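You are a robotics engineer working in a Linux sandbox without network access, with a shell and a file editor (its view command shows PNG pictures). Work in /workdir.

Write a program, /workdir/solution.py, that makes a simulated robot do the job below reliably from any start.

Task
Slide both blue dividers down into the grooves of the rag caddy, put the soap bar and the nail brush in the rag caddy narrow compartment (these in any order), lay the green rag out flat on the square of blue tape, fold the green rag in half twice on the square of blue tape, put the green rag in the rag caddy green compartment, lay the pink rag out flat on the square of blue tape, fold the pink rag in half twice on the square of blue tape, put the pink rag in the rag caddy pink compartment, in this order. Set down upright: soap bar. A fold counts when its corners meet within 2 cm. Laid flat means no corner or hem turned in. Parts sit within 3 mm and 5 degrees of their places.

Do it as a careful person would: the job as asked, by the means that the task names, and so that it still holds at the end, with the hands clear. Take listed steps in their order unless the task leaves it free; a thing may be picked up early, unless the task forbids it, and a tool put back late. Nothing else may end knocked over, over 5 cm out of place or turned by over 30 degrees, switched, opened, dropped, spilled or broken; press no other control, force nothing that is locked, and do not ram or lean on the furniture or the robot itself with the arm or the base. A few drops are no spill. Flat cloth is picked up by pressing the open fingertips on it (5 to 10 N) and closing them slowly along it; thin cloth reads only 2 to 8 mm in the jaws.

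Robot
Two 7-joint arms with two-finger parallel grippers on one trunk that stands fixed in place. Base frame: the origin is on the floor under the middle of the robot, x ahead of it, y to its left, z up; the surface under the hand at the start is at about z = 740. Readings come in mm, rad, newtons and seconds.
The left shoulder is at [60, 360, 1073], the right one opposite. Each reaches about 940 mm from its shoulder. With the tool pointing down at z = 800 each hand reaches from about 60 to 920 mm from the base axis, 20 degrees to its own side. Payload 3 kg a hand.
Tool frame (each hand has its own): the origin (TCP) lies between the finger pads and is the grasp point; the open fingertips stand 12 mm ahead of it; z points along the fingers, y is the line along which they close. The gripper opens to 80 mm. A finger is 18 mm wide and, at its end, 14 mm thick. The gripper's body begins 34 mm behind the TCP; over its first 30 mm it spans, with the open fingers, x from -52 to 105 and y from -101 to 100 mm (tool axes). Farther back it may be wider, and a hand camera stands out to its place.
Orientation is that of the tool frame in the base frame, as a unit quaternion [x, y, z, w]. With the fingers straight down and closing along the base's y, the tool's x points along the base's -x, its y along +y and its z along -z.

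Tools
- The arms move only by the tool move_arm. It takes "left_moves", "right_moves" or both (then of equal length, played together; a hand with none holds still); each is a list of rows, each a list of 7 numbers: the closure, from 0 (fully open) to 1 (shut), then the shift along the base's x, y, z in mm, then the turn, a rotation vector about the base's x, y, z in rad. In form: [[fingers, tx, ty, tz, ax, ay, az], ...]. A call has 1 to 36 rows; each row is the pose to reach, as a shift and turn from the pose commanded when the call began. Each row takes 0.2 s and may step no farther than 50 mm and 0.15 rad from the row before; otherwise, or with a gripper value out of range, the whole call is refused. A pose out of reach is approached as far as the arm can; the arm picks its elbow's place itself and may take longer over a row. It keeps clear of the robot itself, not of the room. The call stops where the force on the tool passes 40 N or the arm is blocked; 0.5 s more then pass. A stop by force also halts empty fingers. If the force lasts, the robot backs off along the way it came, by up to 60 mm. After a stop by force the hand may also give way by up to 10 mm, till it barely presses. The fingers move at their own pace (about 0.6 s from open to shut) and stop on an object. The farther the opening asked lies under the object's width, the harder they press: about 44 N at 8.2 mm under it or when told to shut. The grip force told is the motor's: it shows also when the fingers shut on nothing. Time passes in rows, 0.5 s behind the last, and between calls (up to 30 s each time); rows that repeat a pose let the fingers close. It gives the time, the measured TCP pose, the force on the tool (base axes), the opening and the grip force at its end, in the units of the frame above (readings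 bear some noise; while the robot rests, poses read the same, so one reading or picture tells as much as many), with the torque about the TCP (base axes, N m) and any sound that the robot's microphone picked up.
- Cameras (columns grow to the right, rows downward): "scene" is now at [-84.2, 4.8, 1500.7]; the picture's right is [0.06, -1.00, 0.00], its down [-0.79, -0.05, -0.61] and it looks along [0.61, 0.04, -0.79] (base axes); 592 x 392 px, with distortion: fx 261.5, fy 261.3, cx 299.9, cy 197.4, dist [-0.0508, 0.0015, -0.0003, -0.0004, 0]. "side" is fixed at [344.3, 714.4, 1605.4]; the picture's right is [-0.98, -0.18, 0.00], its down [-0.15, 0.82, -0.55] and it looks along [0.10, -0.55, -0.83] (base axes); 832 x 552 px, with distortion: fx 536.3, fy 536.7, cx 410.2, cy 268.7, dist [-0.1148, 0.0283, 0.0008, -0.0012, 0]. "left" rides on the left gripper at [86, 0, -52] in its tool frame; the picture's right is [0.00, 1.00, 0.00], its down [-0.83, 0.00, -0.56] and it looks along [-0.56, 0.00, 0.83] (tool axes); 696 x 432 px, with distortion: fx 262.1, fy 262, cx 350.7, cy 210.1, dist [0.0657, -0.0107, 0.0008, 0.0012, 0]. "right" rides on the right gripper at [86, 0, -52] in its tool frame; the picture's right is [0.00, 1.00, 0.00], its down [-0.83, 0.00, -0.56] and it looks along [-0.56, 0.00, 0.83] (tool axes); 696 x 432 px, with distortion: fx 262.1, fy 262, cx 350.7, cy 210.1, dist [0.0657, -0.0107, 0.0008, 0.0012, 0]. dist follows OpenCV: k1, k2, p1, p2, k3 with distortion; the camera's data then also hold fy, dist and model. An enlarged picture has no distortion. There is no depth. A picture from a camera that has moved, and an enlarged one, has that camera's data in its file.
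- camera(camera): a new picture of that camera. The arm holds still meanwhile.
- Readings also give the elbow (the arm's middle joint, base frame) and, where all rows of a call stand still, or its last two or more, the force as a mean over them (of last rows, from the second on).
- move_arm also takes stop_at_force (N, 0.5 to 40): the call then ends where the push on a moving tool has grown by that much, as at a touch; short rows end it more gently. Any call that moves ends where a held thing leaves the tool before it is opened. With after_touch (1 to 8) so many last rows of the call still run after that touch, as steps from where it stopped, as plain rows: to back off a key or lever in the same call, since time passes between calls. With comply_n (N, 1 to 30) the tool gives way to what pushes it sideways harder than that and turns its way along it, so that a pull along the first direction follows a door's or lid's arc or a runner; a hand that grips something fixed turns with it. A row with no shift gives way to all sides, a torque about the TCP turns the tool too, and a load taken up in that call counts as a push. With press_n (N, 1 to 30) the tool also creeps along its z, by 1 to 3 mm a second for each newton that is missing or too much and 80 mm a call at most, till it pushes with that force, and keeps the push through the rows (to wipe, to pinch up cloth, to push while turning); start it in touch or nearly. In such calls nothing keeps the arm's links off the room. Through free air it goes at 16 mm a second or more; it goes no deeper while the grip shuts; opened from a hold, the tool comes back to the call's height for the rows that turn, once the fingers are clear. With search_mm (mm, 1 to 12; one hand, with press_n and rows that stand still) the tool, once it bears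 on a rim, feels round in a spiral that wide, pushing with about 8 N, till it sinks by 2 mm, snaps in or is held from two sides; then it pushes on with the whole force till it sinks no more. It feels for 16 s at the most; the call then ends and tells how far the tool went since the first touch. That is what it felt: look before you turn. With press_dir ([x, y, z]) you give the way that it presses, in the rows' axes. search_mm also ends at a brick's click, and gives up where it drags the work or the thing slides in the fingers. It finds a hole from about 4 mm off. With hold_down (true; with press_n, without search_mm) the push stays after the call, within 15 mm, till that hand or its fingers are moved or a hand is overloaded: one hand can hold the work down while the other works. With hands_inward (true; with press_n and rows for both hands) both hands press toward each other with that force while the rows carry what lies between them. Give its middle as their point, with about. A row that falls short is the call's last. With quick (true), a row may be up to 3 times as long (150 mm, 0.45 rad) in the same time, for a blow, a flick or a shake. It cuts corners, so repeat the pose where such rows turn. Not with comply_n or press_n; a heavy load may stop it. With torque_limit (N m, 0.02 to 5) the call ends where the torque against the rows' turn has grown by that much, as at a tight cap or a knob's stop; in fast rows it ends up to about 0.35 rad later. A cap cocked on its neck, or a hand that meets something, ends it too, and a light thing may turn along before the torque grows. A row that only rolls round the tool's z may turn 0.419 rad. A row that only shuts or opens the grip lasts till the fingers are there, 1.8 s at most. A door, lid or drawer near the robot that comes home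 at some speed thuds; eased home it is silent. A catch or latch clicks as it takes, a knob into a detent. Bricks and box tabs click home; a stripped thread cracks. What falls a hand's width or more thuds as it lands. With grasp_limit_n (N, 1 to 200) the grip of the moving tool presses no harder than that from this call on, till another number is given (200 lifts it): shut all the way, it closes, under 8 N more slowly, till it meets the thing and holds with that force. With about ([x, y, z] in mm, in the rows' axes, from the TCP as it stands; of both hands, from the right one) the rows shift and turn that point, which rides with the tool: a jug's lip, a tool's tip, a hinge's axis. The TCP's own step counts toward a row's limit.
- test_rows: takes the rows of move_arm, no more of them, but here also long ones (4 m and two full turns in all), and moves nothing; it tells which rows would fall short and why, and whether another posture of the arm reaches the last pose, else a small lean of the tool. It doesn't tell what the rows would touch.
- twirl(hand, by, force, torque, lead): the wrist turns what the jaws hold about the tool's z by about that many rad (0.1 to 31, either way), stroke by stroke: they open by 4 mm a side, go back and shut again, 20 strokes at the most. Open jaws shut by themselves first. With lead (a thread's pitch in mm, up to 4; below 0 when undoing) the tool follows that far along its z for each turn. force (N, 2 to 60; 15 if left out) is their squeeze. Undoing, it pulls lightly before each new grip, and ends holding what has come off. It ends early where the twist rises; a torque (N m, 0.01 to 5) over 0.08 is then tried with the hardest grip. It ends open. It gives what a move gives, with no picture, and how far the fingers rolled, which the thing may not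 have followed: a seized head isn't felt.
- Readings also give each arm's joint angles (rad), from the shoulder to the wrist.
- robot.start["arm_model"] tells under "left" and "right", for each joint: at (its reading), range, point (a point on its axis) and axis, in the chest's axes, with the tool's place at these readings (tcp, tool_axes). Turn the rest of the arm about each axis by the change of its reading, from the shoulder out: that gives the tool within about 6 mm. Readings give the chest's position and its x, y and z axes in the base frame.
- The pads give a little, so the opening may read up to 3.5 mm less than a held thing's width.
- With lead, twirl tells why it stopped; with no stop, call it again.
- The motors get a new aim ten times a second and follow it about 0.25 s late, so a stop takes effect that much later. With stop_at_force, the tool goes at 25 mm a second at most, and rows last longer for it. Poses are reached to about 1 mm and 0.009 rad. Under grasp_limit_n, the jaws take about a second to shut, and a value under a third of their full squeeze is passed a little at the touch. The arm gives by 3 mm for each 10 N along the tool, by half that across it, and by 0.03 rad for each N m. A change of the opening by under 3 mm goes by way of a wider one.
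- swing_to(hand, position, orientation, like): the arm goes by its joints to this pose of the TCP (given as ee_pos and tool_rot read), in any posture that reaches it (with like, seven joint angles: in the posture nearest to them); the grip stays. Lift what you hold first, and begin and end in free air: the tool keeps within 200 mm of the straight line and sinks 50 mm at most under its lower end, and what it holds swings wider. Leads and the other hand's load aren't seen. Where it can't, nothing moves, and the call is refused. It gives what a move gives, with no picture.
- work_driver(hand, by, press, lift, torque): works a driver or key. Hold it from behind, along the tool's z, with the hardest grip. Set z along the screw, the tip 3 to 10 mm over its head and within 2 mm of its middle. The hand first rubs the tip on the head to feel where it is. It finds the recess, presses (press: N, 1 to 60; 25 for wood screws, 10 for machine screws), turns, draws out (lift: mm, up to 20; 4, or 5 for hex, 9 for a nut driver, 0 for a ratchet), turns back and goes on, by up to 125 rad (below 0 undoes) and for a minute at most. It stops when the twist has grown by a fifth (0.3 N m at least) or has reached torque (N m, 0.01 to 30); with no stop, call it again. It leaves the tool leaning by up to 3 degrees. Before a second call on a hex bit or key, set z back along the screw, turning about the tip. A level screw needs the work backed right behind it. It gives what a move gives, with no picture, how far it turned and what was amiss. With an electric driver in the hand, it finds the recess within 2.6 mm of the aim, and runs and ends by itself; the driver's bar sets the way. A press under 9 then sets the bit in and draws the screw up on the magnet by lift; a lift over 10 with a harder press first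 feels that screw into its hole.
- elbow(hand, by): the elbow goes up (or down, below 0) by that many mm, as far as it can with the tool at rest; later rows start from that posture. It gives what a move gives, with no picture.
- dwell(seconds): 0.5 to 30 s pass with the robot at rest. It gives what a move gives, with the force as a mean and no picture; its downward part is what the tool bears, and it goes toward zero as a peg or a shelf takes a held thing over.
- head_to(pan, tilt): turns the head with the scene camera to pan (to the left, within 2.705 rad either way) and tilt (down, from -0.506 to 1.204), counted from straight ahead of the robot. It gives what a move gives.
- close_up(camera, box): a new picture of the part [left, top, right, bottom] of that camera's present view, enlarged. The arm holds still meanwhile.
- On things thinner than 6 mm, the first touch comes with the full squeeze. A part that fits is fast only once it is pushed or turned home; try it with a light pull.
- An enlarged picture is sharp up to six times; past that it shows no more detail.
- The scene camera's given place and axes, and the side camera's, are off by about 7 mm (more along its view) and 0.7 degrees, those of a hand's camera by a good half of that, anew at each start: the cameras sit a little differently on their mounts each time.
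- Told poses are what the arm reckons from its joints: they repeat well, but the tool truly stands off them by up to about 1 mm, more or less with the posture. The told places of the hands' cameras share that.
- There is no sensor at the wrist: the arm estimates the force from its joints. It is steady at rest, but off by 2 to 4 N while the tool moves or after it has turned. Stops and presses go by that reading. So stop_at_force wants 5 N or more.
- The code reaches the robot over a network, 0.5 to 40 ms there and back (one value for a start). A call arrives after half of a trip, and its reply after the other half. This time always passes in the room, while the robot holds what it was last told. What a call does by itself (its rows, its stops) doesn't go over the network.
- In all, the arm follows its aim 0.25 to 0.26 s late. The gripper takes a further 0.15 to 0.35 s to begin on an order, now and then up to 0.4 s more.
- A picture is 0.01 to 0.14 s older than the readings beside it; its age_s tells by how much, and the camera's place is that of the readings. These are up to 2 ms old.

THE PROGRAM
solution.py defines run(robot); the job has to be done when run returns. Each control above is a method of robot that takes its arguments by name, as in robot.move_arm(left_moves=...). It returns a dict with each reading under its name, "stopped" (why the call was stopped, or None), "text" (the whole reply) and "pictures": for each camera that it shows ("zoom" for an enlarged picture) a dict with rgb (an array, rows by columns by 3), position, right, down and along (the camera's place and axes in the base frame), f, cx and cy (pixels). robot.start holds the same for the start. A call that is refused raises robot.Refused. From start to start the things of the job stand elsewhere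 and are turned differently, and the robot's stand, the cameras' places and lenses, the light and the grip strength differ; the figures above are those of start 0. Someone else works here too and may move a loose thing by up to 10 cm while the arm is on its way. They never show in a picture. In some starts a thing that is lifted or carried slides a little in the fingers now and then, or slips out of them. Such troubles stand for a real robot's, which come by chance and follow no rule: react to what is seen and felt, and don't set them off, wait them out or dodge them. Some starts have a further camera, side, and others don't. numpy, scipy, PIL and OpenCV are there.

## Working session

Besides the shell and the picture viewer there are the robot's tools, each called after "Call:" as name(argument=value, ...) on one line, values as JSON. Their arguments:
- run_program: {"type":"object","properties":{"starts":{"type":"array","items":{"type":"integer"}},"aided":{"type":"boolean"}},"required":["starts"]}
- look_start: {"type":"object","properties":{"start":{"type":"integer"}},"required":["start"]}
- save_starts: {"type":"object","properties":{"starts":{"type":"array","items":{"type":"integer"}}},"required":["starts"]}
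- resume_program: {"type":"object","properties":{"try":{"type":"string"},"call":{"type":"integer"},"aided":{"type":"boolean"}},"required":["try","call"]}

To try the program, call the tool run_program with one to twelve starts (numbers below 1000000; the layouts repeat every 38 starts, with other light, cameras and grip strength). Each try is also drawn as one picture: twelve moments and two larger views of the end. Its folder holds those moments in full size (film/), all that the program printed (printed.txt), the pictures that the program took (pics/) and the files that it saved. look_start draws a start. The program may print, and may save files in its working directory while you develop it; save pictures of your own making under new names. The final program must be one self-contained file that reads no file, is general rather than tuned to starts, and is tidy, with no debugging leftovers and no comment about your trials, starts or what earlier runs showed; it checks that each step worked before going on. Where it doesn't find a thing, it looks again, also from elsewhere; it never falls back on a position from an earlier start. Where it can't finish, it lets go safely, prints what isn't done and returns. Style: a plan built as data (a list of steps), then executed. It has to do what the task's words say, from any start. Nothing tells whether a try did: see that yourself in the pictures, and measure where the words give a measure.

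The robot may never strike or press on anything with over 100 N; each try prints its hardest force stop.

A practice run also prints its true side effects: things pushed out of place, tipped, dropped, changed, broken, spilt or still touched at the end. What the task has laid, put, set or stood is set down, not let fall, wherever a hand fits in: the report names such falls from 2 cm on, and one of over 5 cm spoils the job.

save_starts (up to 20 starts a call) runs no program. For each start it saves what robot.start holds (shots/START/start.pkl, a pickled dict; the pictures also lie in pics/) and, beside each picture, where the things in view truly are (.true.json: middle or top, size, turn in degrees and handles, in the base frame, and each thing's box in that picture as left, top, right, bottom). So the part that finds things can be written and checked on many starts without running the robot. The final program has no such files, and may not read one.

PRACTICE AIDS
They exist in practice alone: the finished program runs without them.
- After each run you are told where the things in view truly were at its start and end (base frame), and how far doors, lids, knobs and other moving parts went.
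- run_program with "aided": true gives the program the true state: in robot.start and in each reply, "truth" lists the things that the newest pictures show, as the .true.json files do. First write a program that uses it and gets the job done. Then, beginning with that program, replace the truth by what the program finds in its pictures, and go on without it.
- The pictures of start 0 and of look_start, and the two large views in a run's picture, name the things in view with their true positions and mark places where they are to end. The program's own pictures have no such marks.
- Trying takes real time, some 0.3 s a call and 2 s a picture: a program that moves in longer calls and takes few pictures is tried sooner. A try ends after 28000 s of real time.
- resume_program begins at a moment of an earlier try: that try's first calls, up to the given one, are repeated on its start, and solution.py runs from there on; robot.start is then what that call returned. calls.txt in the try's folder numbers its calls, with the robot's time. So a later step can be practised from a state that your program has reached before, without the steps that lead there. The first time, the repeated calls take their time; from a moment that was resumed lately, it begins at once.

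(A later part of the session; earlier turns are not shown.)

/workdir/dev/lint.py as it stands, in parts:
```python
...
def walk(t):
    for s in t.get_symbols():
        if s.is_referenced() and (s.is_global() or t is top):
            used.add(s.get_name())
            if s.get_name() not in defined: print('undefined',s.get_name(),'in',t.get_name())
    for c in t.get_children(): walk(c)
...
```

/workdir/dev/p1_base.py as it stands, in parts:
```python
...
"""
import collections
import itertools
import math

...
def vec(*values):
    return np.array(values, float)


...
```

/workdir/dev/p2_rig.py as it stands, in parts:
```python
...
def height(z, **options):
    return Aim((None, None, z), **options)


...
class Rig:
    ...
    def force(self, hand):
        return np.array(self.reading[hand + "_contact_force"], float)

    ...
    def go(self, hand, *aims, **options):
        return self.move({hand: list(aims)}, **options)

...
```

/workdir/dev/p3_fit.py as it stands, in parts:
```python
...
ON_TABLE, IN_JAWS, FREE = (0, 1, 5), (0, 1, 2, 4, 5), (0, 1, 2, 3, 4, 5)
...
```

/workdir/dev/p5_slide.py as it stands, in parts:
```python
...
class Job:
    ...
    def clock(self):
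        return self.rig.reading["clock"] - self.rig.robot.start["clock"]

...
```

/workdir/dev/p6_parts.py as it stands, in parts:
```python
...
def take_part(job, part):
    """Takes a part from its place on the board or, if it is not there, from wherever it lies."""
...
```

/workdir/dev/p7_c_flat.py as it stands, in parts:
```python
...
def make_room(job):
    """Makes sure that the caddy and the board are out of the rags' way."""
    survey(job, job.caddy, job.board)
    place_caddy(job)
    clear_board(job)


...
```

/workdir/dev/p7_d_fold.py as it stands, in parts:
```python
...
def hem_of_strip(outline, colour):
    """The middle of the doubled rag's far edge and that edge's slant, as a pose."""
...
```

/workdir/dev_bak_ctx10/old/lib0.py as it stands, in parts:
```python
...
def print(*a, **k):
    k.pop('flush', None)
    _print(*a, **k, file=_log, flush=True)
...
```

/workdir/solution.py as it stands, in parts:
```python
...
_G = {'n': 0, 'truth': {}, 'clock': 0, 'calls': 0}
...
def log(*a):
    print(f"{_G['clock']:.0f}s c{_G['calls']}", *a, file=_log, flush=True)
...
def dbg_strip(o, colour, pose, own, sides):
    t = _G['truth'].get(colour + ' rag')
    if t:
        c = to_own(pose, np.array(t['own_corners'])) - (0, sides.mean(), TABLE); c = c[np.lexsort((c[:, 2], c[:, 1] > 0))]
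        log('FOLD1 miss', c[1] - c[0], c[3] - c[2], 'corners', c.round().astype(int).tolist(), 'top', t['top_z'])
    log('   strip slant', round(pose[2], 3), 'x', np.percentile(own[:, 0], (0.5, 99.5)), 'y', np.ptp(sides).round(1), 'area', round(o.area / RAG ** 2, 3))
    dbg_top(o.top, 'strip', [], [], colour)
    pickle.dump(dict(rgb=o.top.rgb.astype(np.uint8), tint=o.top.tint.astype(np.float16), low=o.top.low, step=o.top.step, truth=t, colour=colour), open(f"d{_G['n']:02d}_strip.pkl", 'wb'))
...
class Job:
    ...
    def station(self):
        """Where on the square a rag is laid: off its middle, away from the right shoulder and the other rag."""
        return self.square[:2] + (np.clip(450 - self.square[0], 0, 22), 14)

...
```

```bash
cd /workdir/dev; ls; grep -n "insets\[h\]" p7_*.py; grep -n "PATIENCE\|TIME_LIMIT" *.py | head -20
```

```text
b.sh
build.py
bv.sh
counter
dbg.py
ik.py
ikpose.py
lg.py
lint.py
mkres.py
mont.py
off.py
offv.py
old
p1_base.py
p2_rig.py
p3_fit.py
p4_cal.py
p5_slide.py
p6_parts.py
p6_recover.py
p7_a_see.py
p7_b_hang.py
p7_c_flat.py
p7_d_fold.py
p9_plan.py
p9_run.py
pairs.py
plan_cloth.py
plan_full.py
plan_mix.py
plan_rigid.py
plan_view.py
plan_x.py
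res.sh
res_run.py
rs.sh
scans.py
sum.py
t_air.py
t_arm.py
t_arm2.py
t_b.py
t_brush.py
t_c.py
t_cal.py
t_cal2.py
t_cloth.py
t_cloth2.py
t_dls.py
t_fold.py
t_found.py
t_g.py
t_gate.py
t_hem.py
t_hem2.py
t_hull.py
t_j2.py
t_j3.py
t_jaws.py
t_m.py
t_p.py
t_pack.py
t_plan.py
t_s.py
t_sv.py
t_w.py
t_z.py
tr2.py
var.py
x1.py
x2.py
x3.py
x4.py
xlib.py
p7_d_fold.py:71:    grips = {h: (to_world(hem, vec(insets[h], -5)), yaws[h] + hem[2]) for h in HANDS}
p7_d_fold.py:81:                    Aim((hem[0] + insets[h], y - 120, None), yaws[h], roll=rolls[h], pace=30)] for h in HANDS}, rest=2)
p7_c_flat.py:9:PATIENCE, TIME_LIMIT = 2100.0, 3000.0
p7_c_flat.py:192:    while job.clock() < TIME_LIMIT:
p7_d_fold.py:92:    if misfit > (60 if job.clock() > PATIENCE else 37 + 3 * job.refolds[colour]):
```

```bash
cd /workdir/dev; cat p7_d_fold.py; cat p9_plan.py p9_run.py
```

```text
# ---------------------------------------------------------------- folding a rag and stowing it


def outline_in(job, view, colour, centre, span, z):
    """The outline of the rag, or of as much of it as a hand's picture shows, taken at the height z."""
    top = TopView(view, centre - span, centre + span, TABLE + z, 0.7)
    mask = rag_mask(job, top, colour)
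    if mask.sum() < 8000:
        raise Dropped
    return Outline(top, mask)


def side_grips(corners):
    """Where the hands pinch a flat rag in the middle of its left and right hems."""
    ends = {"left": (corners[0] + corners[3]) / 2, "right": (corners[1] + corners[2]) / 2}
    across = unit(ends["left"] - ends["right"])
    return {h: (ends[h] - SIGN[h] * 18 * across + (1, 0), facing(h) + wrap(bearing(across) - QUARTER)) for h in HANDS}


def fold_once(job, colour):
    """Lifts the flat rag along its middle line and lays it down doubled, with its hems away from the robot."""
    rig = job.rig
    corners = np.array([corner.point for corner in open_corners(job.outline)])
    rig.move({h: [Aim(at(eased(h, xy), TABLE + 190), yaw, 0, 0, 40)] for h, (xy, yaw) in side_grips(corners).items()}, rest=1)
    for hand, pair in zip(HANDS, ((0, 3), (1, 2))):
        found = outline_in(job, rig.look(hand), colour, corners.mean(axis=0), 190, 1.5).corners()
        for k in pair:
            nearest = min(found, key=lambda corner: norm(corner.point - corners[k]), default=None)
            if nearest is None or norm(nearest.point - corners[k]) > 14:
                raise Dropped
            dbg_corner(colour, corners[k], nearest.point)  #D
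            if nearest.flaw < 1:
                corners[k] = (corners[k] + nearest.point) / 2
    grips = side_grips(corners)
    half = norm(grips["left"][0] - grips["right"][0]) / 2
    pinch_ridge(rig, grips)
    x, y = max(job.square[0], 440), job.station()[1]
    carry(rig, {h: [height(TABLE + 60, pace=25), height(TABLE + 155, pace=40),
                    Aim((x + 160, y + SIGN[h] * half, TABLE + 150), facing(h), roll=0.75 * SIGN[h])] for h in HANDS})
    ramp = ((160, 132, 0.75, 48), (60, 88, 0.75, 30), (-30, 56, 0.675, 30), (-62, 34, 0.42, 12))
    carry(rig, {h: [Aim((x + dx, None, TABLE + dz), roll=roll * SIGN[h], pace=pace) for dx, dz, roll, pace in ramp]
                for h in HANDS})
    rig.move({h: [Aim(gap=20)] for h in HANDS})
    rig.move({h: [Aim((x - 90, None, TABLE + 58), pace=15), height(TABLE + 120, roll=0)] for h in HANDS})
    job.rags[colour] = rectangle(HALF / 2 + 20, HALF, (x, y))
    job.outline = see_rag(job, colour)
    depth, length = sorted(cv2.minAreaRect(job.outline.hull.astype(np.float32))[1])
    log('   strip box', round(depth, 1), round(length, 1), round(job.outline.area / RAG ** 2, 3))  #D
    if not (HALF - 14 < depth < HALF + 9 and RAG - 12 < length < RAG + 11 and job.outline.area > 0.455 * RAG ** 2):
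        dbg_strip(job.outline, colour, np.r_[job.outline.centre, 0], job.outline.body, np.zeros(2))  #D
        raise Dropped


def hem_of_strip(outline, colour):
    """The middle of the doubled rag's far edge and that edge's slant, as a pose."""
    far = outline.edge[(outline.edge[:, 0] > outline.centre[0] + 25) & (np.abs(outline.edge[:, 1] - outline.centre[1]) < 105)]
    slant = -math.atan(np.polyfit(far[:, 1], far[:, 0], 1)[0])
    pose = np.r_[far.mean(axis=0), slant]
    own = to_own(pose, outline.body)
    sides = np.percentile(own[(own[:, 0] > -45) & (own[:, 0] < -5), 1], (1, 99))
    dbg_strip(outline, colour, pose, own, sides)  #D
    return np.r_[to_world(pose, vec(0, sides.mean())), slant]


def fold_again(job, colour):
    """Lifts the doubled rag along its short middle line and lays it down in four layers, with the fold to the left."""
    rig, hem = job.rig, hem_of_strip(job.outline, colour)
    insets, yaws, level = {"left": -114.0, "right": -24.0}, {"left": 0.0, "right": math.pi}, touch_level(-0.38)
    grips = {h: (to_world(hem, vec(insets[h], -5)), yaws[h] + hem[2]) for h in HANDS}
    hover(rig, grips, 40, -0.38)
    gather(rig, grips, level - 2.5, 16)
    rig.move({h: [Aim(gap=40)] for h in HANDS})
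    rig.move({h: [height(level + 14, pace=8), Aim(gap=66)] for h in HANDS}, rest=2)
    gather(rig, grips, level - 3.5, 17)
    clamp(rig, HANDS, 5.5)
    dbg_tips(rig, 'pinched', colour, hem)  #D
    y, rolls = job.square[1] - 30, {"left": -0.3, "right": 0.55}
    carry(rig, {h: [height(TABLE + 60, pace=25), height(TABLE + 142, pace=35),
                    Aim((hem[0] + insets[h], y - 120, None), yaws[h], roll=rolls[h], pace=30)] for h in HANDS}, rest=2)
    dbg_tips(rig, 'hung', colour, vec(hem[0], y - 120, 0))  #D
    ramp = ((-115, 122, 1.0), (20, 90, 1.0), (80, 62, 0.75), (125, 34, 0.4))
    carry(rig, {h: [Aim((None, y + dy, TABLE + dz), roll=share * rolls[h], pace=25) for dy, dz, share in ramp] for h in HANDS})
    rig.move({h: [Aim(gap=24)] for h in HANDS})
    rig.move({h: [Aim((None, y + 165, TABLE + 55), pace=12), height(TABLE + 90, roll=0, pace=20)] for h in HANDS})
    dbg_tips(rig, 'laid', colour, vec(hem[0], y, 0))  #D
    rig.move({"right": [Aim((hem[0] + 40, y - 90, TABLE + 190))], "left": [Aim(), Aim((hem[0] - 60, None, TABLE + 190), pitch=0)]})
    job.rags[colour] = rectangle(HALF / 2, HALF / 2, (hem[0] - 64, y + 90))
    misfit = see_pack(job, colour)[1]
    if _G.get('loose') and misfit < 65: return  #D
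    if misfit > (60 if job.clock() > PATIENCE else 37 + 3 * job.refolds[colour]):
        job.refolds[colour] += 1
        raise Dropped


def see_pack(job, colour):
    """The twice folded rag from straight above: the middle of its fold with its slant, and a measure of its misfit.

    Layers that miss each other make it larger than a quarter of the rag, and leave a notch where the corners lie."""
    centre = see_rag(job, colour).centre
    job.rig.travel("left", centre + (42, 0), TABLE + 145, 0.0, 0.59, gap=80)
    pack = outline_in(job, job.rig.look("left"), colour, centre, 120, 6)
    dbg_pack(pack, colour)  #D
    pose = vec(0, 0, wrap(math.radians(cv2.minAreaRect(pack.hull.astype(np.float32))[2]), QUARTER))
    own = to_own(pose, pack.edge)
    low, high = own.min(axis=0), own.max(axis=0)
    notch = np.min(high[0] - own[:, 0] + own[:, 1] - low[1])
    log('   pack box', high - low, 'notch', round(notch, 1), 'misfit', round(np.abs(high - low - HALF).sum() + 1.5 * notch, 1), 'slant', round(pose[2], 2))  #D
    if min(high - low) < HALF - 14 or pack.area < 0.84 * np.prod(high - low):
        raise Dropped
    return np.r_[to_world(pose, vec((low[0] + high[0]) / 2, high[1])), pose[2]], np.abs(high - low - HALF).sum() + 1.5 * notch


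def way_in(middle, across):
    """The way along which the left hand best draws a rag into the compartment, and the hand's yaw for it."""
    def ease(way):
        yaw = easy_yaw("left", middle, bearing(way) - QUARTER, 2 * math.pi)
        room = min(min(200 * wrist_room("left", xy, yaw), reach_of("left", xy) - 300, 820 - reach_of("left", xy), 90)
                   for xy in (middle - 135 * way, middle + 60 * way))
        return room - 10 * abs(yaw), way, yaw

    return max((ease(side * heading(across)) for side in (-1, 1)), key=lambda choice: choice[0])[1:]


def take_pack(job, colour):
    """One finger holds the layers down while the other pushes the fold up against it. Returns the place of the grip."""
    rig = job.rig
    for push in (1.5, 0.5, -0.5):
        fold, misfit = see_pack(job, colour)
        if misfit > 75:
            break
        first, grip = (to_world(fold, vec(6, aside)) for aside in (-21, -44))
        rig.travel("left", first, TABLE + 35, fold[2], 0.0, -0.06, 66)
        press(rig, {"left": first}, TOUCH + push)
        rig.go("left", Aim((*grip, None), gap=20, rows=10), rest=2)
        clamp(rig, ["left"], 2)
        dbg_hand(rig, 'left', 'pack pinched', colour)  #D
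        if rig.width("left") > 3:
            return grip
        open_hands(rig, ["left"], 66)
    raise Dropped


def stow(job, colour):
    """Takes the folded rag at its fold, draws it over the caddy's wall and lets it down in its compartment."""
    rig, caddy = job.rig, job.caddy
    locate(job, caddy, "left")
    place_caddy(job)
    grip = take_pack(job, colour)
    middle = caddy.spot((0, MATS[colour]))
    way, yaw = way_in(middle, caddy.pose[2])
    carry(rig, {"left": [Aim((None, grip[1] - 25, TABLE + 80), roll=0, pace=25), Aim((None, grip[1] - 50, TABLE + 165), pace=30),
                         height(TABLE + 205), Aim(at(middle - 135 * way, TABLE + 205), yaw, gentle=True),
                         height(TABLE + 160, pace=25)]}, rest=2)
    dbg_hand(rig, 'left', 'pack hung', colour)  #D
    ramp = ((-120, 148), (-54, 105), (6, 85), (40, 60), (44, 32))
    carry(rig, {"left": [Aim(at(middle + s * way, TABLE + dz), pace=20) for s, dz in ramp]})
    dbg_hand(rig, 'left', 'pack down', colour)  #D
    rig.go("left", Aim(at(middle + 42 * way, TABLE + 32), gap=22))
    rig.go("left", height(TABLE + 90, pace=25), height(TABLE + 160, gap=80))
    job.rags.pop(colour, None)
    locate(job, caddy, "left")
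    keep([rig.wide["left"]], 'stowed', caddy=caddy.pose, colour=colour); dbg_spread('STOWED', colour, caddy.pose, (0, MATS[colour])); log('   on the walls', len(on_walls(caddy, rig.wide["left"], colour)))  #D
    if len(on_walls(caddy, rig.wide["left"], colour)) >= 20:
        raise Dropped


# ---------------------------------------------------------------- the plan

# If a step fails, the work is taken up again back steps before it, till the step has had its tries.
Step = collections.namedtuple("Step", "title action arguments back tries", defaults=((), 0, 2))


def take_stock(job):
    survey(job, job.caddy, job.board)
    for colour in MATS:
        sight_rag(job, colour)


def make_plan(job):
    plan = [
        Step("find the square of tape", find_square),
        Step("find the caddy, the board and the rags", take_stock),
        Step("slide the caddy clear of the square", place_caddy),
        Step("bring the board within reach", fetch_board),
        Step("measure the caddy", learn_caddy),
        Step("slide the first divider into its grooves", install, (job.dividers[0], seat_divider, GROOVES[0])),
        Step("slide the second divider into its grooves", install, (job.dividers[1], seat_divider, GROOVES[1])),
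        Step("put the nail brush in the narrow compartment", install, (job.brush, stand_brush, -22.0)),
        Step("stand the soap bar in the narrow compartment", install, (job.soap, stand_soap, 33.0)),
    ]
    for colour in ("green", "pink"):
        plan += [
            Step(f"lay the {colour} rag out flat", lay_flat, (colour,)),
            Step(f"fold the {colour} rag in half", fold_once, (colour,), 1, 6),
            Step(f"fold the {colour} rag in half again", fold_again, (colour,), 2, 6),
            Step(f"put the {colour} rag in its compartment", stow, (colour,), 3, 4),
        ]
    return plan + [Step("slide the board and the caddy back", put_back)]


def let_go(job, step):
    """Sets down whatever the hands hold after a step has failed, and takes them away."""
    if step.action in (lay_flat, fold_once, fold_again, stow):
        set_down_cloth(job)
        job.rags.pop(step.arguments[0], None)
    elif step.action is install:
        empty_hands(job)
    else:
        open_hands(job.rig, HANDS, 80)
    job.rig.park()


def attempt(job, action, *arguments):
    """Runs an action. Returns what went wrong, or None."""
    try:
        action(job, *arguments)
    except Dropped:
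        log('SETBACK', action.__name__, job.rig.width('left'), job.rig.width('right'))  #D
        return "the thing slipped, or did not come to lie as it should"
    except Exception as error:
        import traceback; log('TROUBLE' if isinstance(error, Trouble) else 'CRASH ' + traceback.format_exc(), error)  #D
        return str(error) or type(error).__name__
    return None


def run(robot):
    dbg_truth(robot.start)  #D
    job = Job(robot)
    _G['job'] = job  #D
    plan, failures, index = make_plan(job), collections.Counter(), 0
    while index < len(plan):
        step = plan[index]
        log('=====', step.title); dbg_state(job)  #D
        fault = attempt(job, step.action, *step.arguments)
        if fault is None:
            index += 1
            continue
        attempt(job, let_go, step)
        failures[index] += 1
        if failures[index] >= step.tries:
            print(f"Stopped at '{step.title}': {fault}.")
            print("Not done:", "; ".join(later.title for later in plan[index:-1] or plan[-1:]) + ".")
            if index < len(plan) - 1 and attempt(job, put_back):
                print(f"Also not done: {plan[-1].title}.")
            break
        index -= step.back
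    job.rig.park()
    job.rig.look('scene'); log('done'); dbg_end(job)  #D
_run = run  #D
def run(robot):  #D
    try: _run(robot)  #D
    except Cap: pass  #D
```

```bash
cd /workdir/dev; grep -n "refolds\|FREE" *.py | grep -v "^plan_\|^t_\|^x"; sed -n 1,14p p7_c_flat.py; sed -n 180,235p p7_c_flat.py; grep -n "def stroke" -A14 p7_*.py; cat build.py
```

```text
p3_fit.py:5:ON_TABLE, IN_JAWS, FREE = (0, 1, 5), (0, 1, 2, 4, 5), (0, 1, 2, 3, 4, 5)
p5_slide.py:69:        self.refolds = collections.Counter()
p7_d_fold.py:92:    if misfit > (60 if job.clock() > PATIENCE else 37 + 3 * job.refolds[colour]):
p7_d_fold.py:93:        job.refolds[colour] += 1


# ---------------------------------------------------------------- laying a rag out flat

HEM_DEPTH = 26.0
HALF = RAG / 2

# After so many seconds a rougher fold is let pass, and the work on a rag that will not lie flat is given up.
PATIENCE, TIME_LIMIT = 2100.0, 3000.0


def lay(rig, end, sense, hang):
    """Lays the cloth that hangs between the hands down along x, the hands leading in the given sense up to end."""
    limit = min(SHOULDER[h][0] + math.sqrt((STRETCHED - 10) ** 2 - (rig.place(h)[1] - SHOULDER[h][1]) ** 2) for h in HANDS)

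def make_room(job):
    """Makes sure that the caddy and the board are out of the rags' way."""
    survey(job, job.caddy, job.board)
    place_caddy(job)
    clear_board(job)


def lay_flat(job, colour):
    """Works on the rag till it lies flat and square on the tape: opens it, lays it by a hem, and smooths it."""
    make_room(job)
    held, best, stale, strokes, ease = 0, 0.0, 0, 0, 1.0
    while job.clock() < TIME_LIMIT:
        outline = see_rag(job, colour)
        corners, share = open_corners(outline), outline.area / RAG ** 2
        dbg_outline(outline, colour, corners, outline.hems())  #D
        try:
            if corners and on_square(job, corners) and unevenness(outline, corners) <= ease:
                job.outline = outline
                return
            tucked = corners and shortfall(corners) > 28
            if corners and not tucked and (share > 0.95 or strokes or stale >= 3) and strokes < 7:
                strokes, ease = strokes + 1, min(ease + (0.025 if strokes < 2 else 0.07), 1.6)
                if not on_square(job, corners):
                    draw_to_square(job, corners)
                elif max(corner.flaw for corner in corners) > ease and strokes in (2, 5):
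                    wipe_corner(job.rig, corners)
                else:
                    smooth(job.rig, corners)
            else:
                stale = 0 if share > best + 0.04 and strokes < 7 else stale + (3 if strokes == 7 else 2 if tucked else 1)
                strokes, best = 0, max(best, share)
                choice = share > 0.46 and stale < (6 if share > 0.85 else 2) and choose_hem(job, outline, held)
                if choice:
                    relay(job, *choice)
                    held = choice[2]
                else:
                    best = 0.0
                    open_in_air(job, outline, colour)
                    held = 1
            job.rags[colour] = job.work_area()
        except Dropped:
            log('DROPPED', job.rig.width('left'), job.rig.width('right'))  #D
            recover_rag(job, colour)
            make_room(job)
    raise Trouble(f"the {colour} rag does not come to lie flat")


def recover_rag(job, colour):
    """Empties the hands after a mishap, and finds the rag anew."""
    set_down_cloth(job)
    job.rags.pop(colour, None)
    see_rag(job, colour)
p7_c_flat.py:155:def stroke(rig, ends, insets, pulls, levels):
p7_c_flat.py-156-    """Sets a fingertip inside each end of a diagonal and slides them outward; all but rig go by left and right."""
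p7_c_flat.py-157-    way = unit(ends[0].point - ends[1].point)
p7_c_flat.py-158-    spots = {h: end.point - SIGN[h] * inset * way for h, end, inset in zip(HANDS, ends, insets)}
p7_c_flat.py-159-    hover(rig, {h: (spots[h], facing(h)) for h in HANDS}, 6)
p7_c_flat.py-160-    press(rig, spots, max(levels))
p7_c_flat.py-161-    rig.move({h: [height(level), Aim((*(spots[h] + SIGN[h] * pull * way), None), pace=3)]
p7_c_flat.py-162-              for h, pull, level in zip(HANDS, pulls, levels)}, rest=1)
p7_c_flat.py-163-    rig.move({h: [height(TOUCH + 25, pace=15)] for h in HANDS})
p7_c_flat.py-164-
p7_c_flat.py-165-
p7_c_flat.py-166-def smooth(rig, corners):
p7_c_flat.py-167-    """Draws out the ends of the rag's shorter diagonal, which takes out skew and ridges."""
p7_c_flat.py-168-    ends = diagonals_of(corners)[0]
p7_c_flat.py-169-    pull = np.clip((DIAGONAL - norm(ends[0].point - ends[1].point)) / 2 + 1, 3, 14)
import sys,re
final='--final' in sys.argv
files=[a for a in sys.argv[1:] if not a.startswith('--')]
s=''.join(open('/workdir/dev/'+f).read() for f in files)
if final: s=''.join(l for l in s.splitlines(True) if not l.rstrip().endswith('#D'))
open('/workdir/solution.py','w').write(s)
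compile(s,'solution.py','exec')
print(len(s.splitlines()),'lines')
```

```bash
cd /workdir/dev; cp p7_d_fold.py old/p7_d_fold_117.py; cp p7_c_flat.py old/p7_c_flat_117.py
python3 - <<'E'
import re
def sub(f,a,b,n=1):
    s=open(f).read(); assert a in s,(f,a); open(f,'w').write(s.replace(a,b) if n==0 else s.replace(a,b,n))
sub('p3_fit.py','ON_TABLE, IN_JAWS, FREE = (0, 1, 5), (0, 1, 2, 4, 5), (0, 1, 2, 3, 4, 5)','ON_TABLE, IN_JAWS = (0, 1, 5), (0, 1, 2, 4, 5)')
sub('p5_slide.py','self.refolds = collections.Counter()','self.begun = {}')
sub('p7_c_flat.py','''# After so many seconds a rougher fold is let pass, and the work on a rag that will not lie flat is given up.
PATIENCE, TIME_LIMIT = 2100.0, 3000.0''','''# Seconds: of work on one rag, till a rougher fold is let pass; and of the whole job, till the rags are given up.
PATIENCE, TIME_LIMIT = 800.0, 2500.0''')
sub('p7_c_flat.py','''    make_room(job)
    held, best,''','''    job.begun.setdefault(colour, job.clock())
    make_room(job)
    held, best,''')
sub('p7_c_flat.py','"""Sets a fingertip inside each end of a diagonal and slides them outward; all but rig go by left and right."""','"""Sets a fingertip inside each end of a diagonal and slides them outward. Each pair is given as (left, right)."""')
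sub('p7_d_fold.py','vec(insets[h], -5)','vec(insets[h], -1)')
sub('p7_d_fold.py','''    if misfit > (60 if job.clock() > PATIENCE else 37 + 3 * job.refolds[colour]):
        job.refolds[colour] += 1
''','''    if misfit > np.interp((job.clock() - job.begun[colour]) / PATIENCE, (0.6, 1.0), (36, 60)):
''')
sub('p7_d_fold.py','def hem_of_strip(outline, colour):','def hem_of_strip(outline):')
sub('p7_d_fold.py','hem_of_strip(job.outline, colour)','hem_of_strip(job.outline)')
sub('p7_d_fold.py','    dbg_strip(outline, colour, pose, own, sides)  #D\n','    dbg_strip(outline, _G.get("colour", "green"), pose, own, sides)  #D\n')
sub('p7_d_fold.py','    rig, hem = job.rig, hem_of_strip','    _G["colour"] = colour  #D\n    rig, hem = job.rig, hem_of_strip')
sub('p9_plan.py','fold_once, (colour,), 1, 6)','fold_once, (colour,), 1, 12)')
sub('p9_plan.py','fold_again, (colour,), 2, 6)','fold_again, (colour,), 2, 12)')
E
python3 build.py --final p1_base.py p2_rig.py p3_fit.py p4_cal.py p5_slide.py p6_parts.py p6_recover.py p7_a_see.py p7_b_hang.py p7_c_flat.py p7_d_fold.py p9_plan.py p9_run.py; python3 lint.py -u; grep -nE "_G\b|dbg|log\(|say\(|keep\(|#D|open\(|pickle|truth" ../solution.py; cd ..; python3 -c "import solution; print('ok')"; python3 -m pyflakes solution.py 2>&1 | head; grep -n "#" solution.py | head -80
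```

```text
195:        red, green, blue = np.moveaxis(np.log(rgb + 4.0), -1, 0)
python3.13: No module named pyflakes
34:# ---------------------------------------------------------------- geometry
141:# ---------------------------------------------------------------- pictures
270:# ---------------------------------------------------------------- the robot
555:# ---------------------------------------------------------------- fitting known shapes to pictures
696:# ---------------------------------------------------------------- the things, in their own frames
788:# ---------------------------------------------------------------- what is known of the table
967:# ---------------------------------------------------------------- sliding the caddy and the board
1126:# ---------------------------------------------------------------- the dividers, the soap and the brush
1423:# ---------------------------------------------------------------- a part that has slipped or is out of its place
1748:# ---------------------------------------------------------------- a rag on the table
1752:# A tip of an outline. Its flaw is under 1 if it is square, has straight sides and is not cut short.
1908:# ---------------------------------------------------------------- pinching and carrying cloth
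2013:# ---------------------------------------------------------------- a hanging rag
2239:# ---------------------------------------------------------------- laying a rag out flat
2244:# Seconds: of work on one rag, till a rougher fold is let pass; and of the whole job, till the rags are given up.
2463:# ---------------------------------------------------------------- folding a rag and stowing it
2614:# ---------------------------------------------------------------- the plan
2616:# If a step fails, the work is taken up again back steps before it, till the step has had its tries.
Traceback (most recent call last):
  File "/workdir/dev/build.py", line 7, in <module>
    compile(s,'solution.py','exec')
    ~~~~~~~^^^^^^^^^^^^^^^^^^^^^^^^
  File "solution.py", line 1419
    empty_hands(job)
    ^^^^^^^^^^^
IndentationError: expected an indented block after 'except' statement on line 1418
Traceback (most recent call last):
  File "/workdir/dev/lint.py", line 2, in <module>
    src=open('/workdir/solution.py').read(); top=symtable.symtable(src,'s','exec')
                                                 ~~~~~~~~~~~~~~~~~^^^^^^^^^^^^^^^^
  File "s", line 1419
    empty_hands(job)
    ^^^^^^^^^^^
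IndentationError: expected an indented block after 'except' statement on line 1418
Traceback (most recent call last):
  File "<string>", line 1, in <module>
    import solution; print('ok')
    ^^^^^^^^^^^^^^^
  File "/workdir/solution.py", line 1419
    empty_hands(job)
    ^^^^^^^^^^^
IndentationError: expected an indented block after 'except' statement on line 1418
```

```bash
cd /workdir/dev; grep -n "except" -A3 p*_*.py | grep -v "^plan_" | grep -B1 -A2 "#D"; sed -n 1400,1422p ../solution.py; grep -n "#D" p1_base.py p2_rig.py p3_fit.py p4_cal.py p5_slide.py p6_parts.py p6_recover.py p7_*.py p9_*.py | grep -vE ":\s+(log|say|dbg_[a-z_]*|keep)\(" | cut -c1-200
```

```text
p6_parts.py:307:        except Dropped:
p6_parts.py-308-            log('DROPPED', part.name)  #D
p6_parts.py-309-        empty_hands(job)
p6_parts.py-310-    raise Trouble(f"the {part.name} is not in its place")
--
p7_c_flat.py:222:        except Dropped:
p7_c_flat.py-223-            log('DROPPED', job.rig.width('left'), job.rig.width('right'))  #D
p7_c_flat.py-224-            recover_rag(job, colour)
p7_c_flat.py-225-            make_room(job)
--
p9_run.py:19:    except Dropped:
p9_run.py-20-        log('SETBACK', action.__name__, job.rig.width('left'), job.rig.width('right'))  #D
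p9_run.py-21-        return "the thing slipped, or did not come to lie as it should"
p9_run.py:22:    except Exception as error:
p9_run.py-23-        import traceback; log('TROUBLE' if isinstance(error, Trouble) else 'CRASH ' + traceback.format_exc(), error)  #D
p9_run.py-24-        return str(error) or type(error).__name__
p9_run.py-25-    return None
--
p9_run.py:54:    except Cap: pass  #D
--
    rig, caddy = job.rig, job.caddy
    xy = caddy.spot((x, NARROW))
    yaw = easy_yaw("left", xy, caddy.pose[2] + QUARTER)
    rig.travel("left", xy + 70 * heading(yaw), TABLE + 120, yaw, 0.2, gap=80)
    view = rig.look("left")
    shares = [print_on(view, hold.part.standing(caddy.pose, (x, NARROW + dy), QUARTER)) for dy in (-5, 0, 5)]
    if max(shares) < 0.12:
        return False
    caddy.add(hold.part, (x, NARROW), crosswise=True)
    return True


def install(job, part, place_it, where):
    """Takes a part and places it, again and again if it slips or does not go in."""
    for _ in range(6):
        try:
            if place_it(job, take_part(job, part), where):
                return
        except Dropped:
        empty_hands(job)
    raise Trouble(f"the {part.name} is not in its place")


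p2_rig.py:150:            if camera not in robot.start["pictures"]: continue  #D
p3_fit.py:114:    _G['fit'] = (int(close.sum()), len(close), round(float(np.median(np.abs(fit.fun))), 2))  #D
p7_a_see.py:15:        self.top = top  #D
p7_a_see.py:132:    if _G.get('bare'): walls = walls[:2]  #D
p7_b_hang.py:39:        self.truth = _G['truth'].get(colour + ' rag')  #D
p7_b_hang.py:131:    before = rig.look(free)  #D
p7_d_fold.py:69:    _G["colour"] = colour  #D
p7_d_fold.py:92:    if _G.get('loose') and misfit < 65: return  #D
p9_run.py:23:        import traceback; log('TROUBLE' if isinstance(error, Trouble) else 'CRASH ' + traceback.format_exc(), error)  #D
p9_run.py:31:    _G['job'] = job  #D
p9_run.py:50:    job.rig.look('scene'); log('done'); dbg_end(job)  #D
p9_run.py:51:_run = run  #D
p9_run.py:52:def run(robot):  #D
p9_run.py:53:    try: _run(robot)  #D
p9_run.py:54:    except Cap: pass  #D
```

```bash
cd /workdir/dev; python3 - <<'E'
def sub(f,a,b,n=1):
    s=open(f).read(); assert a in s,(f,a); open(f,'w').write(s.replace(a,b,n))
sub('p6_parts.py','''        try:
            if place_it(job, take_part(job, part), where):
                return
        except Dropped:
            log('DROPPED', part.name)  #D
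''','''        with contextlib.suppress(Dropped):
            if place_it(job, take_part(job, part), where):
                return
''')
s=open('p1_base.py').read()
if 'import contextlib' not in s: sub('p1_base.py','import collections\n','import collections\nimport contextlib\n')
E
cat > f.sh <<'E'
cd /workdir/dev
python3 build.py --final p1_base.py p2_rig.py p3_fit.py p4_cal.py p5_slide.py p6_parts.py p6_recover.py p7_a_see.py p7_b_hang.py p7_c_flat.py p7_d_fold.py p9_plan.py p9_run.py && python3 lint.py -u
grep -nE "_G\b|dbg|[^.]log\(|say\(|keep\(|#D|[^_]open\(|pickle|truth" ../solution.py
cd ..; python3 -c "import solution; print('import ok')"
E
bash f.sh; sed -n 1,33p ../solution.py; sed -n 140,160p p2_rig.py; cat > unused.py <<'E'
import ast
t=ast.parse(open('/workdir/solution.py').read())
for f in ast.walk(t):
    if isinstance(f,ast.FunctionDef):
        st={n.id for n in ast.walk(f) if isinstance(n,ast.Name) and isinstance(n.ctx,ast.Store)}|{a.arg for a in f.args.args}
        ld={n.id for n in ast.walk(f) if isinstance(n,ast.Name) and isinstance(n.ctx,ast.Load)}
        u=st-ld-{'_','self'}
        if u: print(f.name,f.lineno,u)
sa={n.attr for n in ast.walk(t) if isinstance(n,ast.Attribute) and isinstance(n.ctx,ast.Store)}
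la={n.attr for n in ast.walk(t) if isinstance(n,ast.Attribute) and isinstance(n.ctx,ast.Load)}
print('attrs never read',sa-la)
ms={f.name for c in t.body if isinstance(c,ast.ClassDef) for f in c.body if isinstance(f,ast.FunctionDef)}
print('methods never used',{m for m in ms-la if not m.startswith('__')})
E
python3 unused.py; grep -n '"side"' ../solution.py
```

```text
2689 lines
unused ['run']
import ok
"""Fits out a rag caddy, then flattens, folds and stows two rags.

Lengths are in mm and angles in rad. Places are in the base frame unless they are called own.
A pose is (x, y, yaw) on the table; a frame is a 4 x 4 matrix from own to base coordinates.
"""
import collections
import contextlib
import itertools
import math

import cv2
import numpy as np
from scipy import ndimage, optimize
from scipy.spatial.transform import Rotation

HANDS = ("left", "right")
OTHER = {"left": "right", "right": "left"}
SIGN = {"left": 1.0, "right": -1.0}
SHOULDER = {"left": np.array([60.0, 360.0]), "right": np.array([60.0, -360.0])}
TABLE = 740.0
TIP = 12.0
TOUCH = TABLE + TIP
DOWN = np.diag([-1.0, 1.0, -1.0])
QUARTER = math.pi / 2


class Trouble(Exception):
    """A step cannot be finished."""


class Dropped(Exception):
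    """A hand has missed or lost what it was to hold."""


    def __init__(self, robot):
        self.robot = robot
        self.reading = robot.start
        self.arms = {hand: Arm(robot.start, hand) for hand in HANDS}
        self.wall = -540.0
        self.gap = {hand: self.width(hand) for hand in HANDS}
        self.fix = {camera: np.zeros(6) for camera in HANDS + ("scene",)}
        self.wood, self.wide = {}, {}
        for camera in self.fix:
            if camera not in robot.start["pictures"]: continue  #D
            self.wide[camera] = View(robot.start["pictures"][camera], camera, self.fix[camera])
            self.wood[camera] = self.wide[camera].wood = wood_tint(self.wide[camera])

    def place(self, hand):
        return np.array(self.reading[hand + "_ee_pos"], float)

    def tool(self, hand):
        return frame(self.place(hand), Rotation.from_quat(self.reading[hand + "_tool_rot"]).as_matrix())

    def force(self, hand):
tape_model 724 {'eye'}
set_down_cloth 1996 {'x'}
attrs never read set()
methods never used {'force', 'extent'}
```

```bash
cd /workdir/dev; grep -n "def force" -A3 p2_rig.py; grep -n "def extent" -B1 -A5 p*_*.py | grep -v "^plan"; grep -n "def set_down_cloth" -A14 p7_a_see.py; grep -n "\.force(\|\.extent(" p*_*.py dbg.py | cut -c1-170; grep -n "def tape_model" -A3 p*_*.py
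```

```text
160:    def force(self, hand):
161-        return np.array(self.reading[hand + "_contact_force"], float)
162-
163-    def twist(self, hand):
p7_a_see.py-69-
p7_a_see.py:70:    def extent(self, way):
p7_a_see.py-71-        along = self.body @ way
p7_a_see.py-72-        return np.percentile(along, 0.1), np.percentile(along, 99.9)
p7_a_see.py-73-
p7_a_see.py-74-
p7_a_see.py-75-def rag_mask(job, top, colour):
258:def set_down_cloth(job):
259-    """Lays down whatever cloth the hands still hold, and opens them."""
260-    rig = job.rig
261-    holders = [hand for hand in HANDS if holds_cloth(rig, hand)]
262-    if len(holders) == 1 and rig.place(holders[0])[2] > TABLE + 60:
263-        hand = holders[0]
264-        open_hands(rig, [OTHER[hand]], 60)
265-        rig.park(OTHER[hand])
266-        x, y = job.station()
267-        rig.go(hand, height(max(rig.place(hand)[2], TABLE + 330)), Aim((650, y, TABLE + 330), facing(hand), 0, 0),
268-               Aim((470, y, TABLE + 35), pace=30))
269-    elif holders:
270-        rig.move({h: [Aim((None, None, min(rig.place(h)[2], TABLE + 60)), pitch=0, roll=0, pace=30)] for h in holders})
271-    open_hands(rig, HANDS, 40)
272-    rig.park()
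plan_x.py:49:        grip = vec(np.mean(pack.extent(vec(1, 0))) + 6, pack.extent(vec(0, 1))[1] + clear - gap / 2)
dbg.py:38:    log(tag, *[f"| {h[0]} p{rig.place(h)} y{math.degrees(rig.state(h)[3]):.1f} F{rig.force(h)} w{rig.width(h)}" for h in hands or HANDS])
dbg.py:121:    ex, ey = o.extent(vec(1, 0)), o.extent(vec(0, 1))
dbg.py:173:    c = vec(o.extent(vec(1, 0))[1] - 14, o.extent(vec(0, 1))[0] + 14, TABLE + 5)
p3_fit.py:172:def tape_model(eye):
p3_fit.py-173-    return [(TAPE_MARKS, step_from("blue", "wood"))]
p3_fit.py-174-
p3_fit.py-175-
```

```bash
cd /workdir/dev; python3 - <<'E'
def sub(f,a,b,n=1):
    s=open(f).read(); assert a in s,(f,a); open(f,'w').write(s.replace(a,b,n))
sub('p2_rig.py','''    def force(self, hand):
        return np.array(self.reading[hand + "_contact_force"], float)

''','''    def force(self, hand):  #D
        return np.array(self.reading[hand + "_contact_force"], float)  #D
''')
sub('p7_a_see.py','''
    def extent(self, way):
        along = self.body @ way
        return np.percentile(along, 0.1), np.percentile(along, 99.9)
''','''    def extent(self, way):  #D
        along = self.body @ way  #D
        return np.percentile(along, 0.1), np.percentile(along, 99.9)  #D
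''')
sub('p7_a_see.py','        x, y = job.station()\n        rig.go(hand, height(max','        y = job.station()[1]\n        rig.go(hand, height(max')
sub('p7_c_flat.py','800.0, 2500.0','800.0, 2400.0')
E
bash f.sh; python3 unused.py; cp ../solution.py old/final_A.py
```

```text
2682 lines
unused ['run']
import ok
tape_model 721 {'eye'}
attrs never read set()
methods never used set()
```

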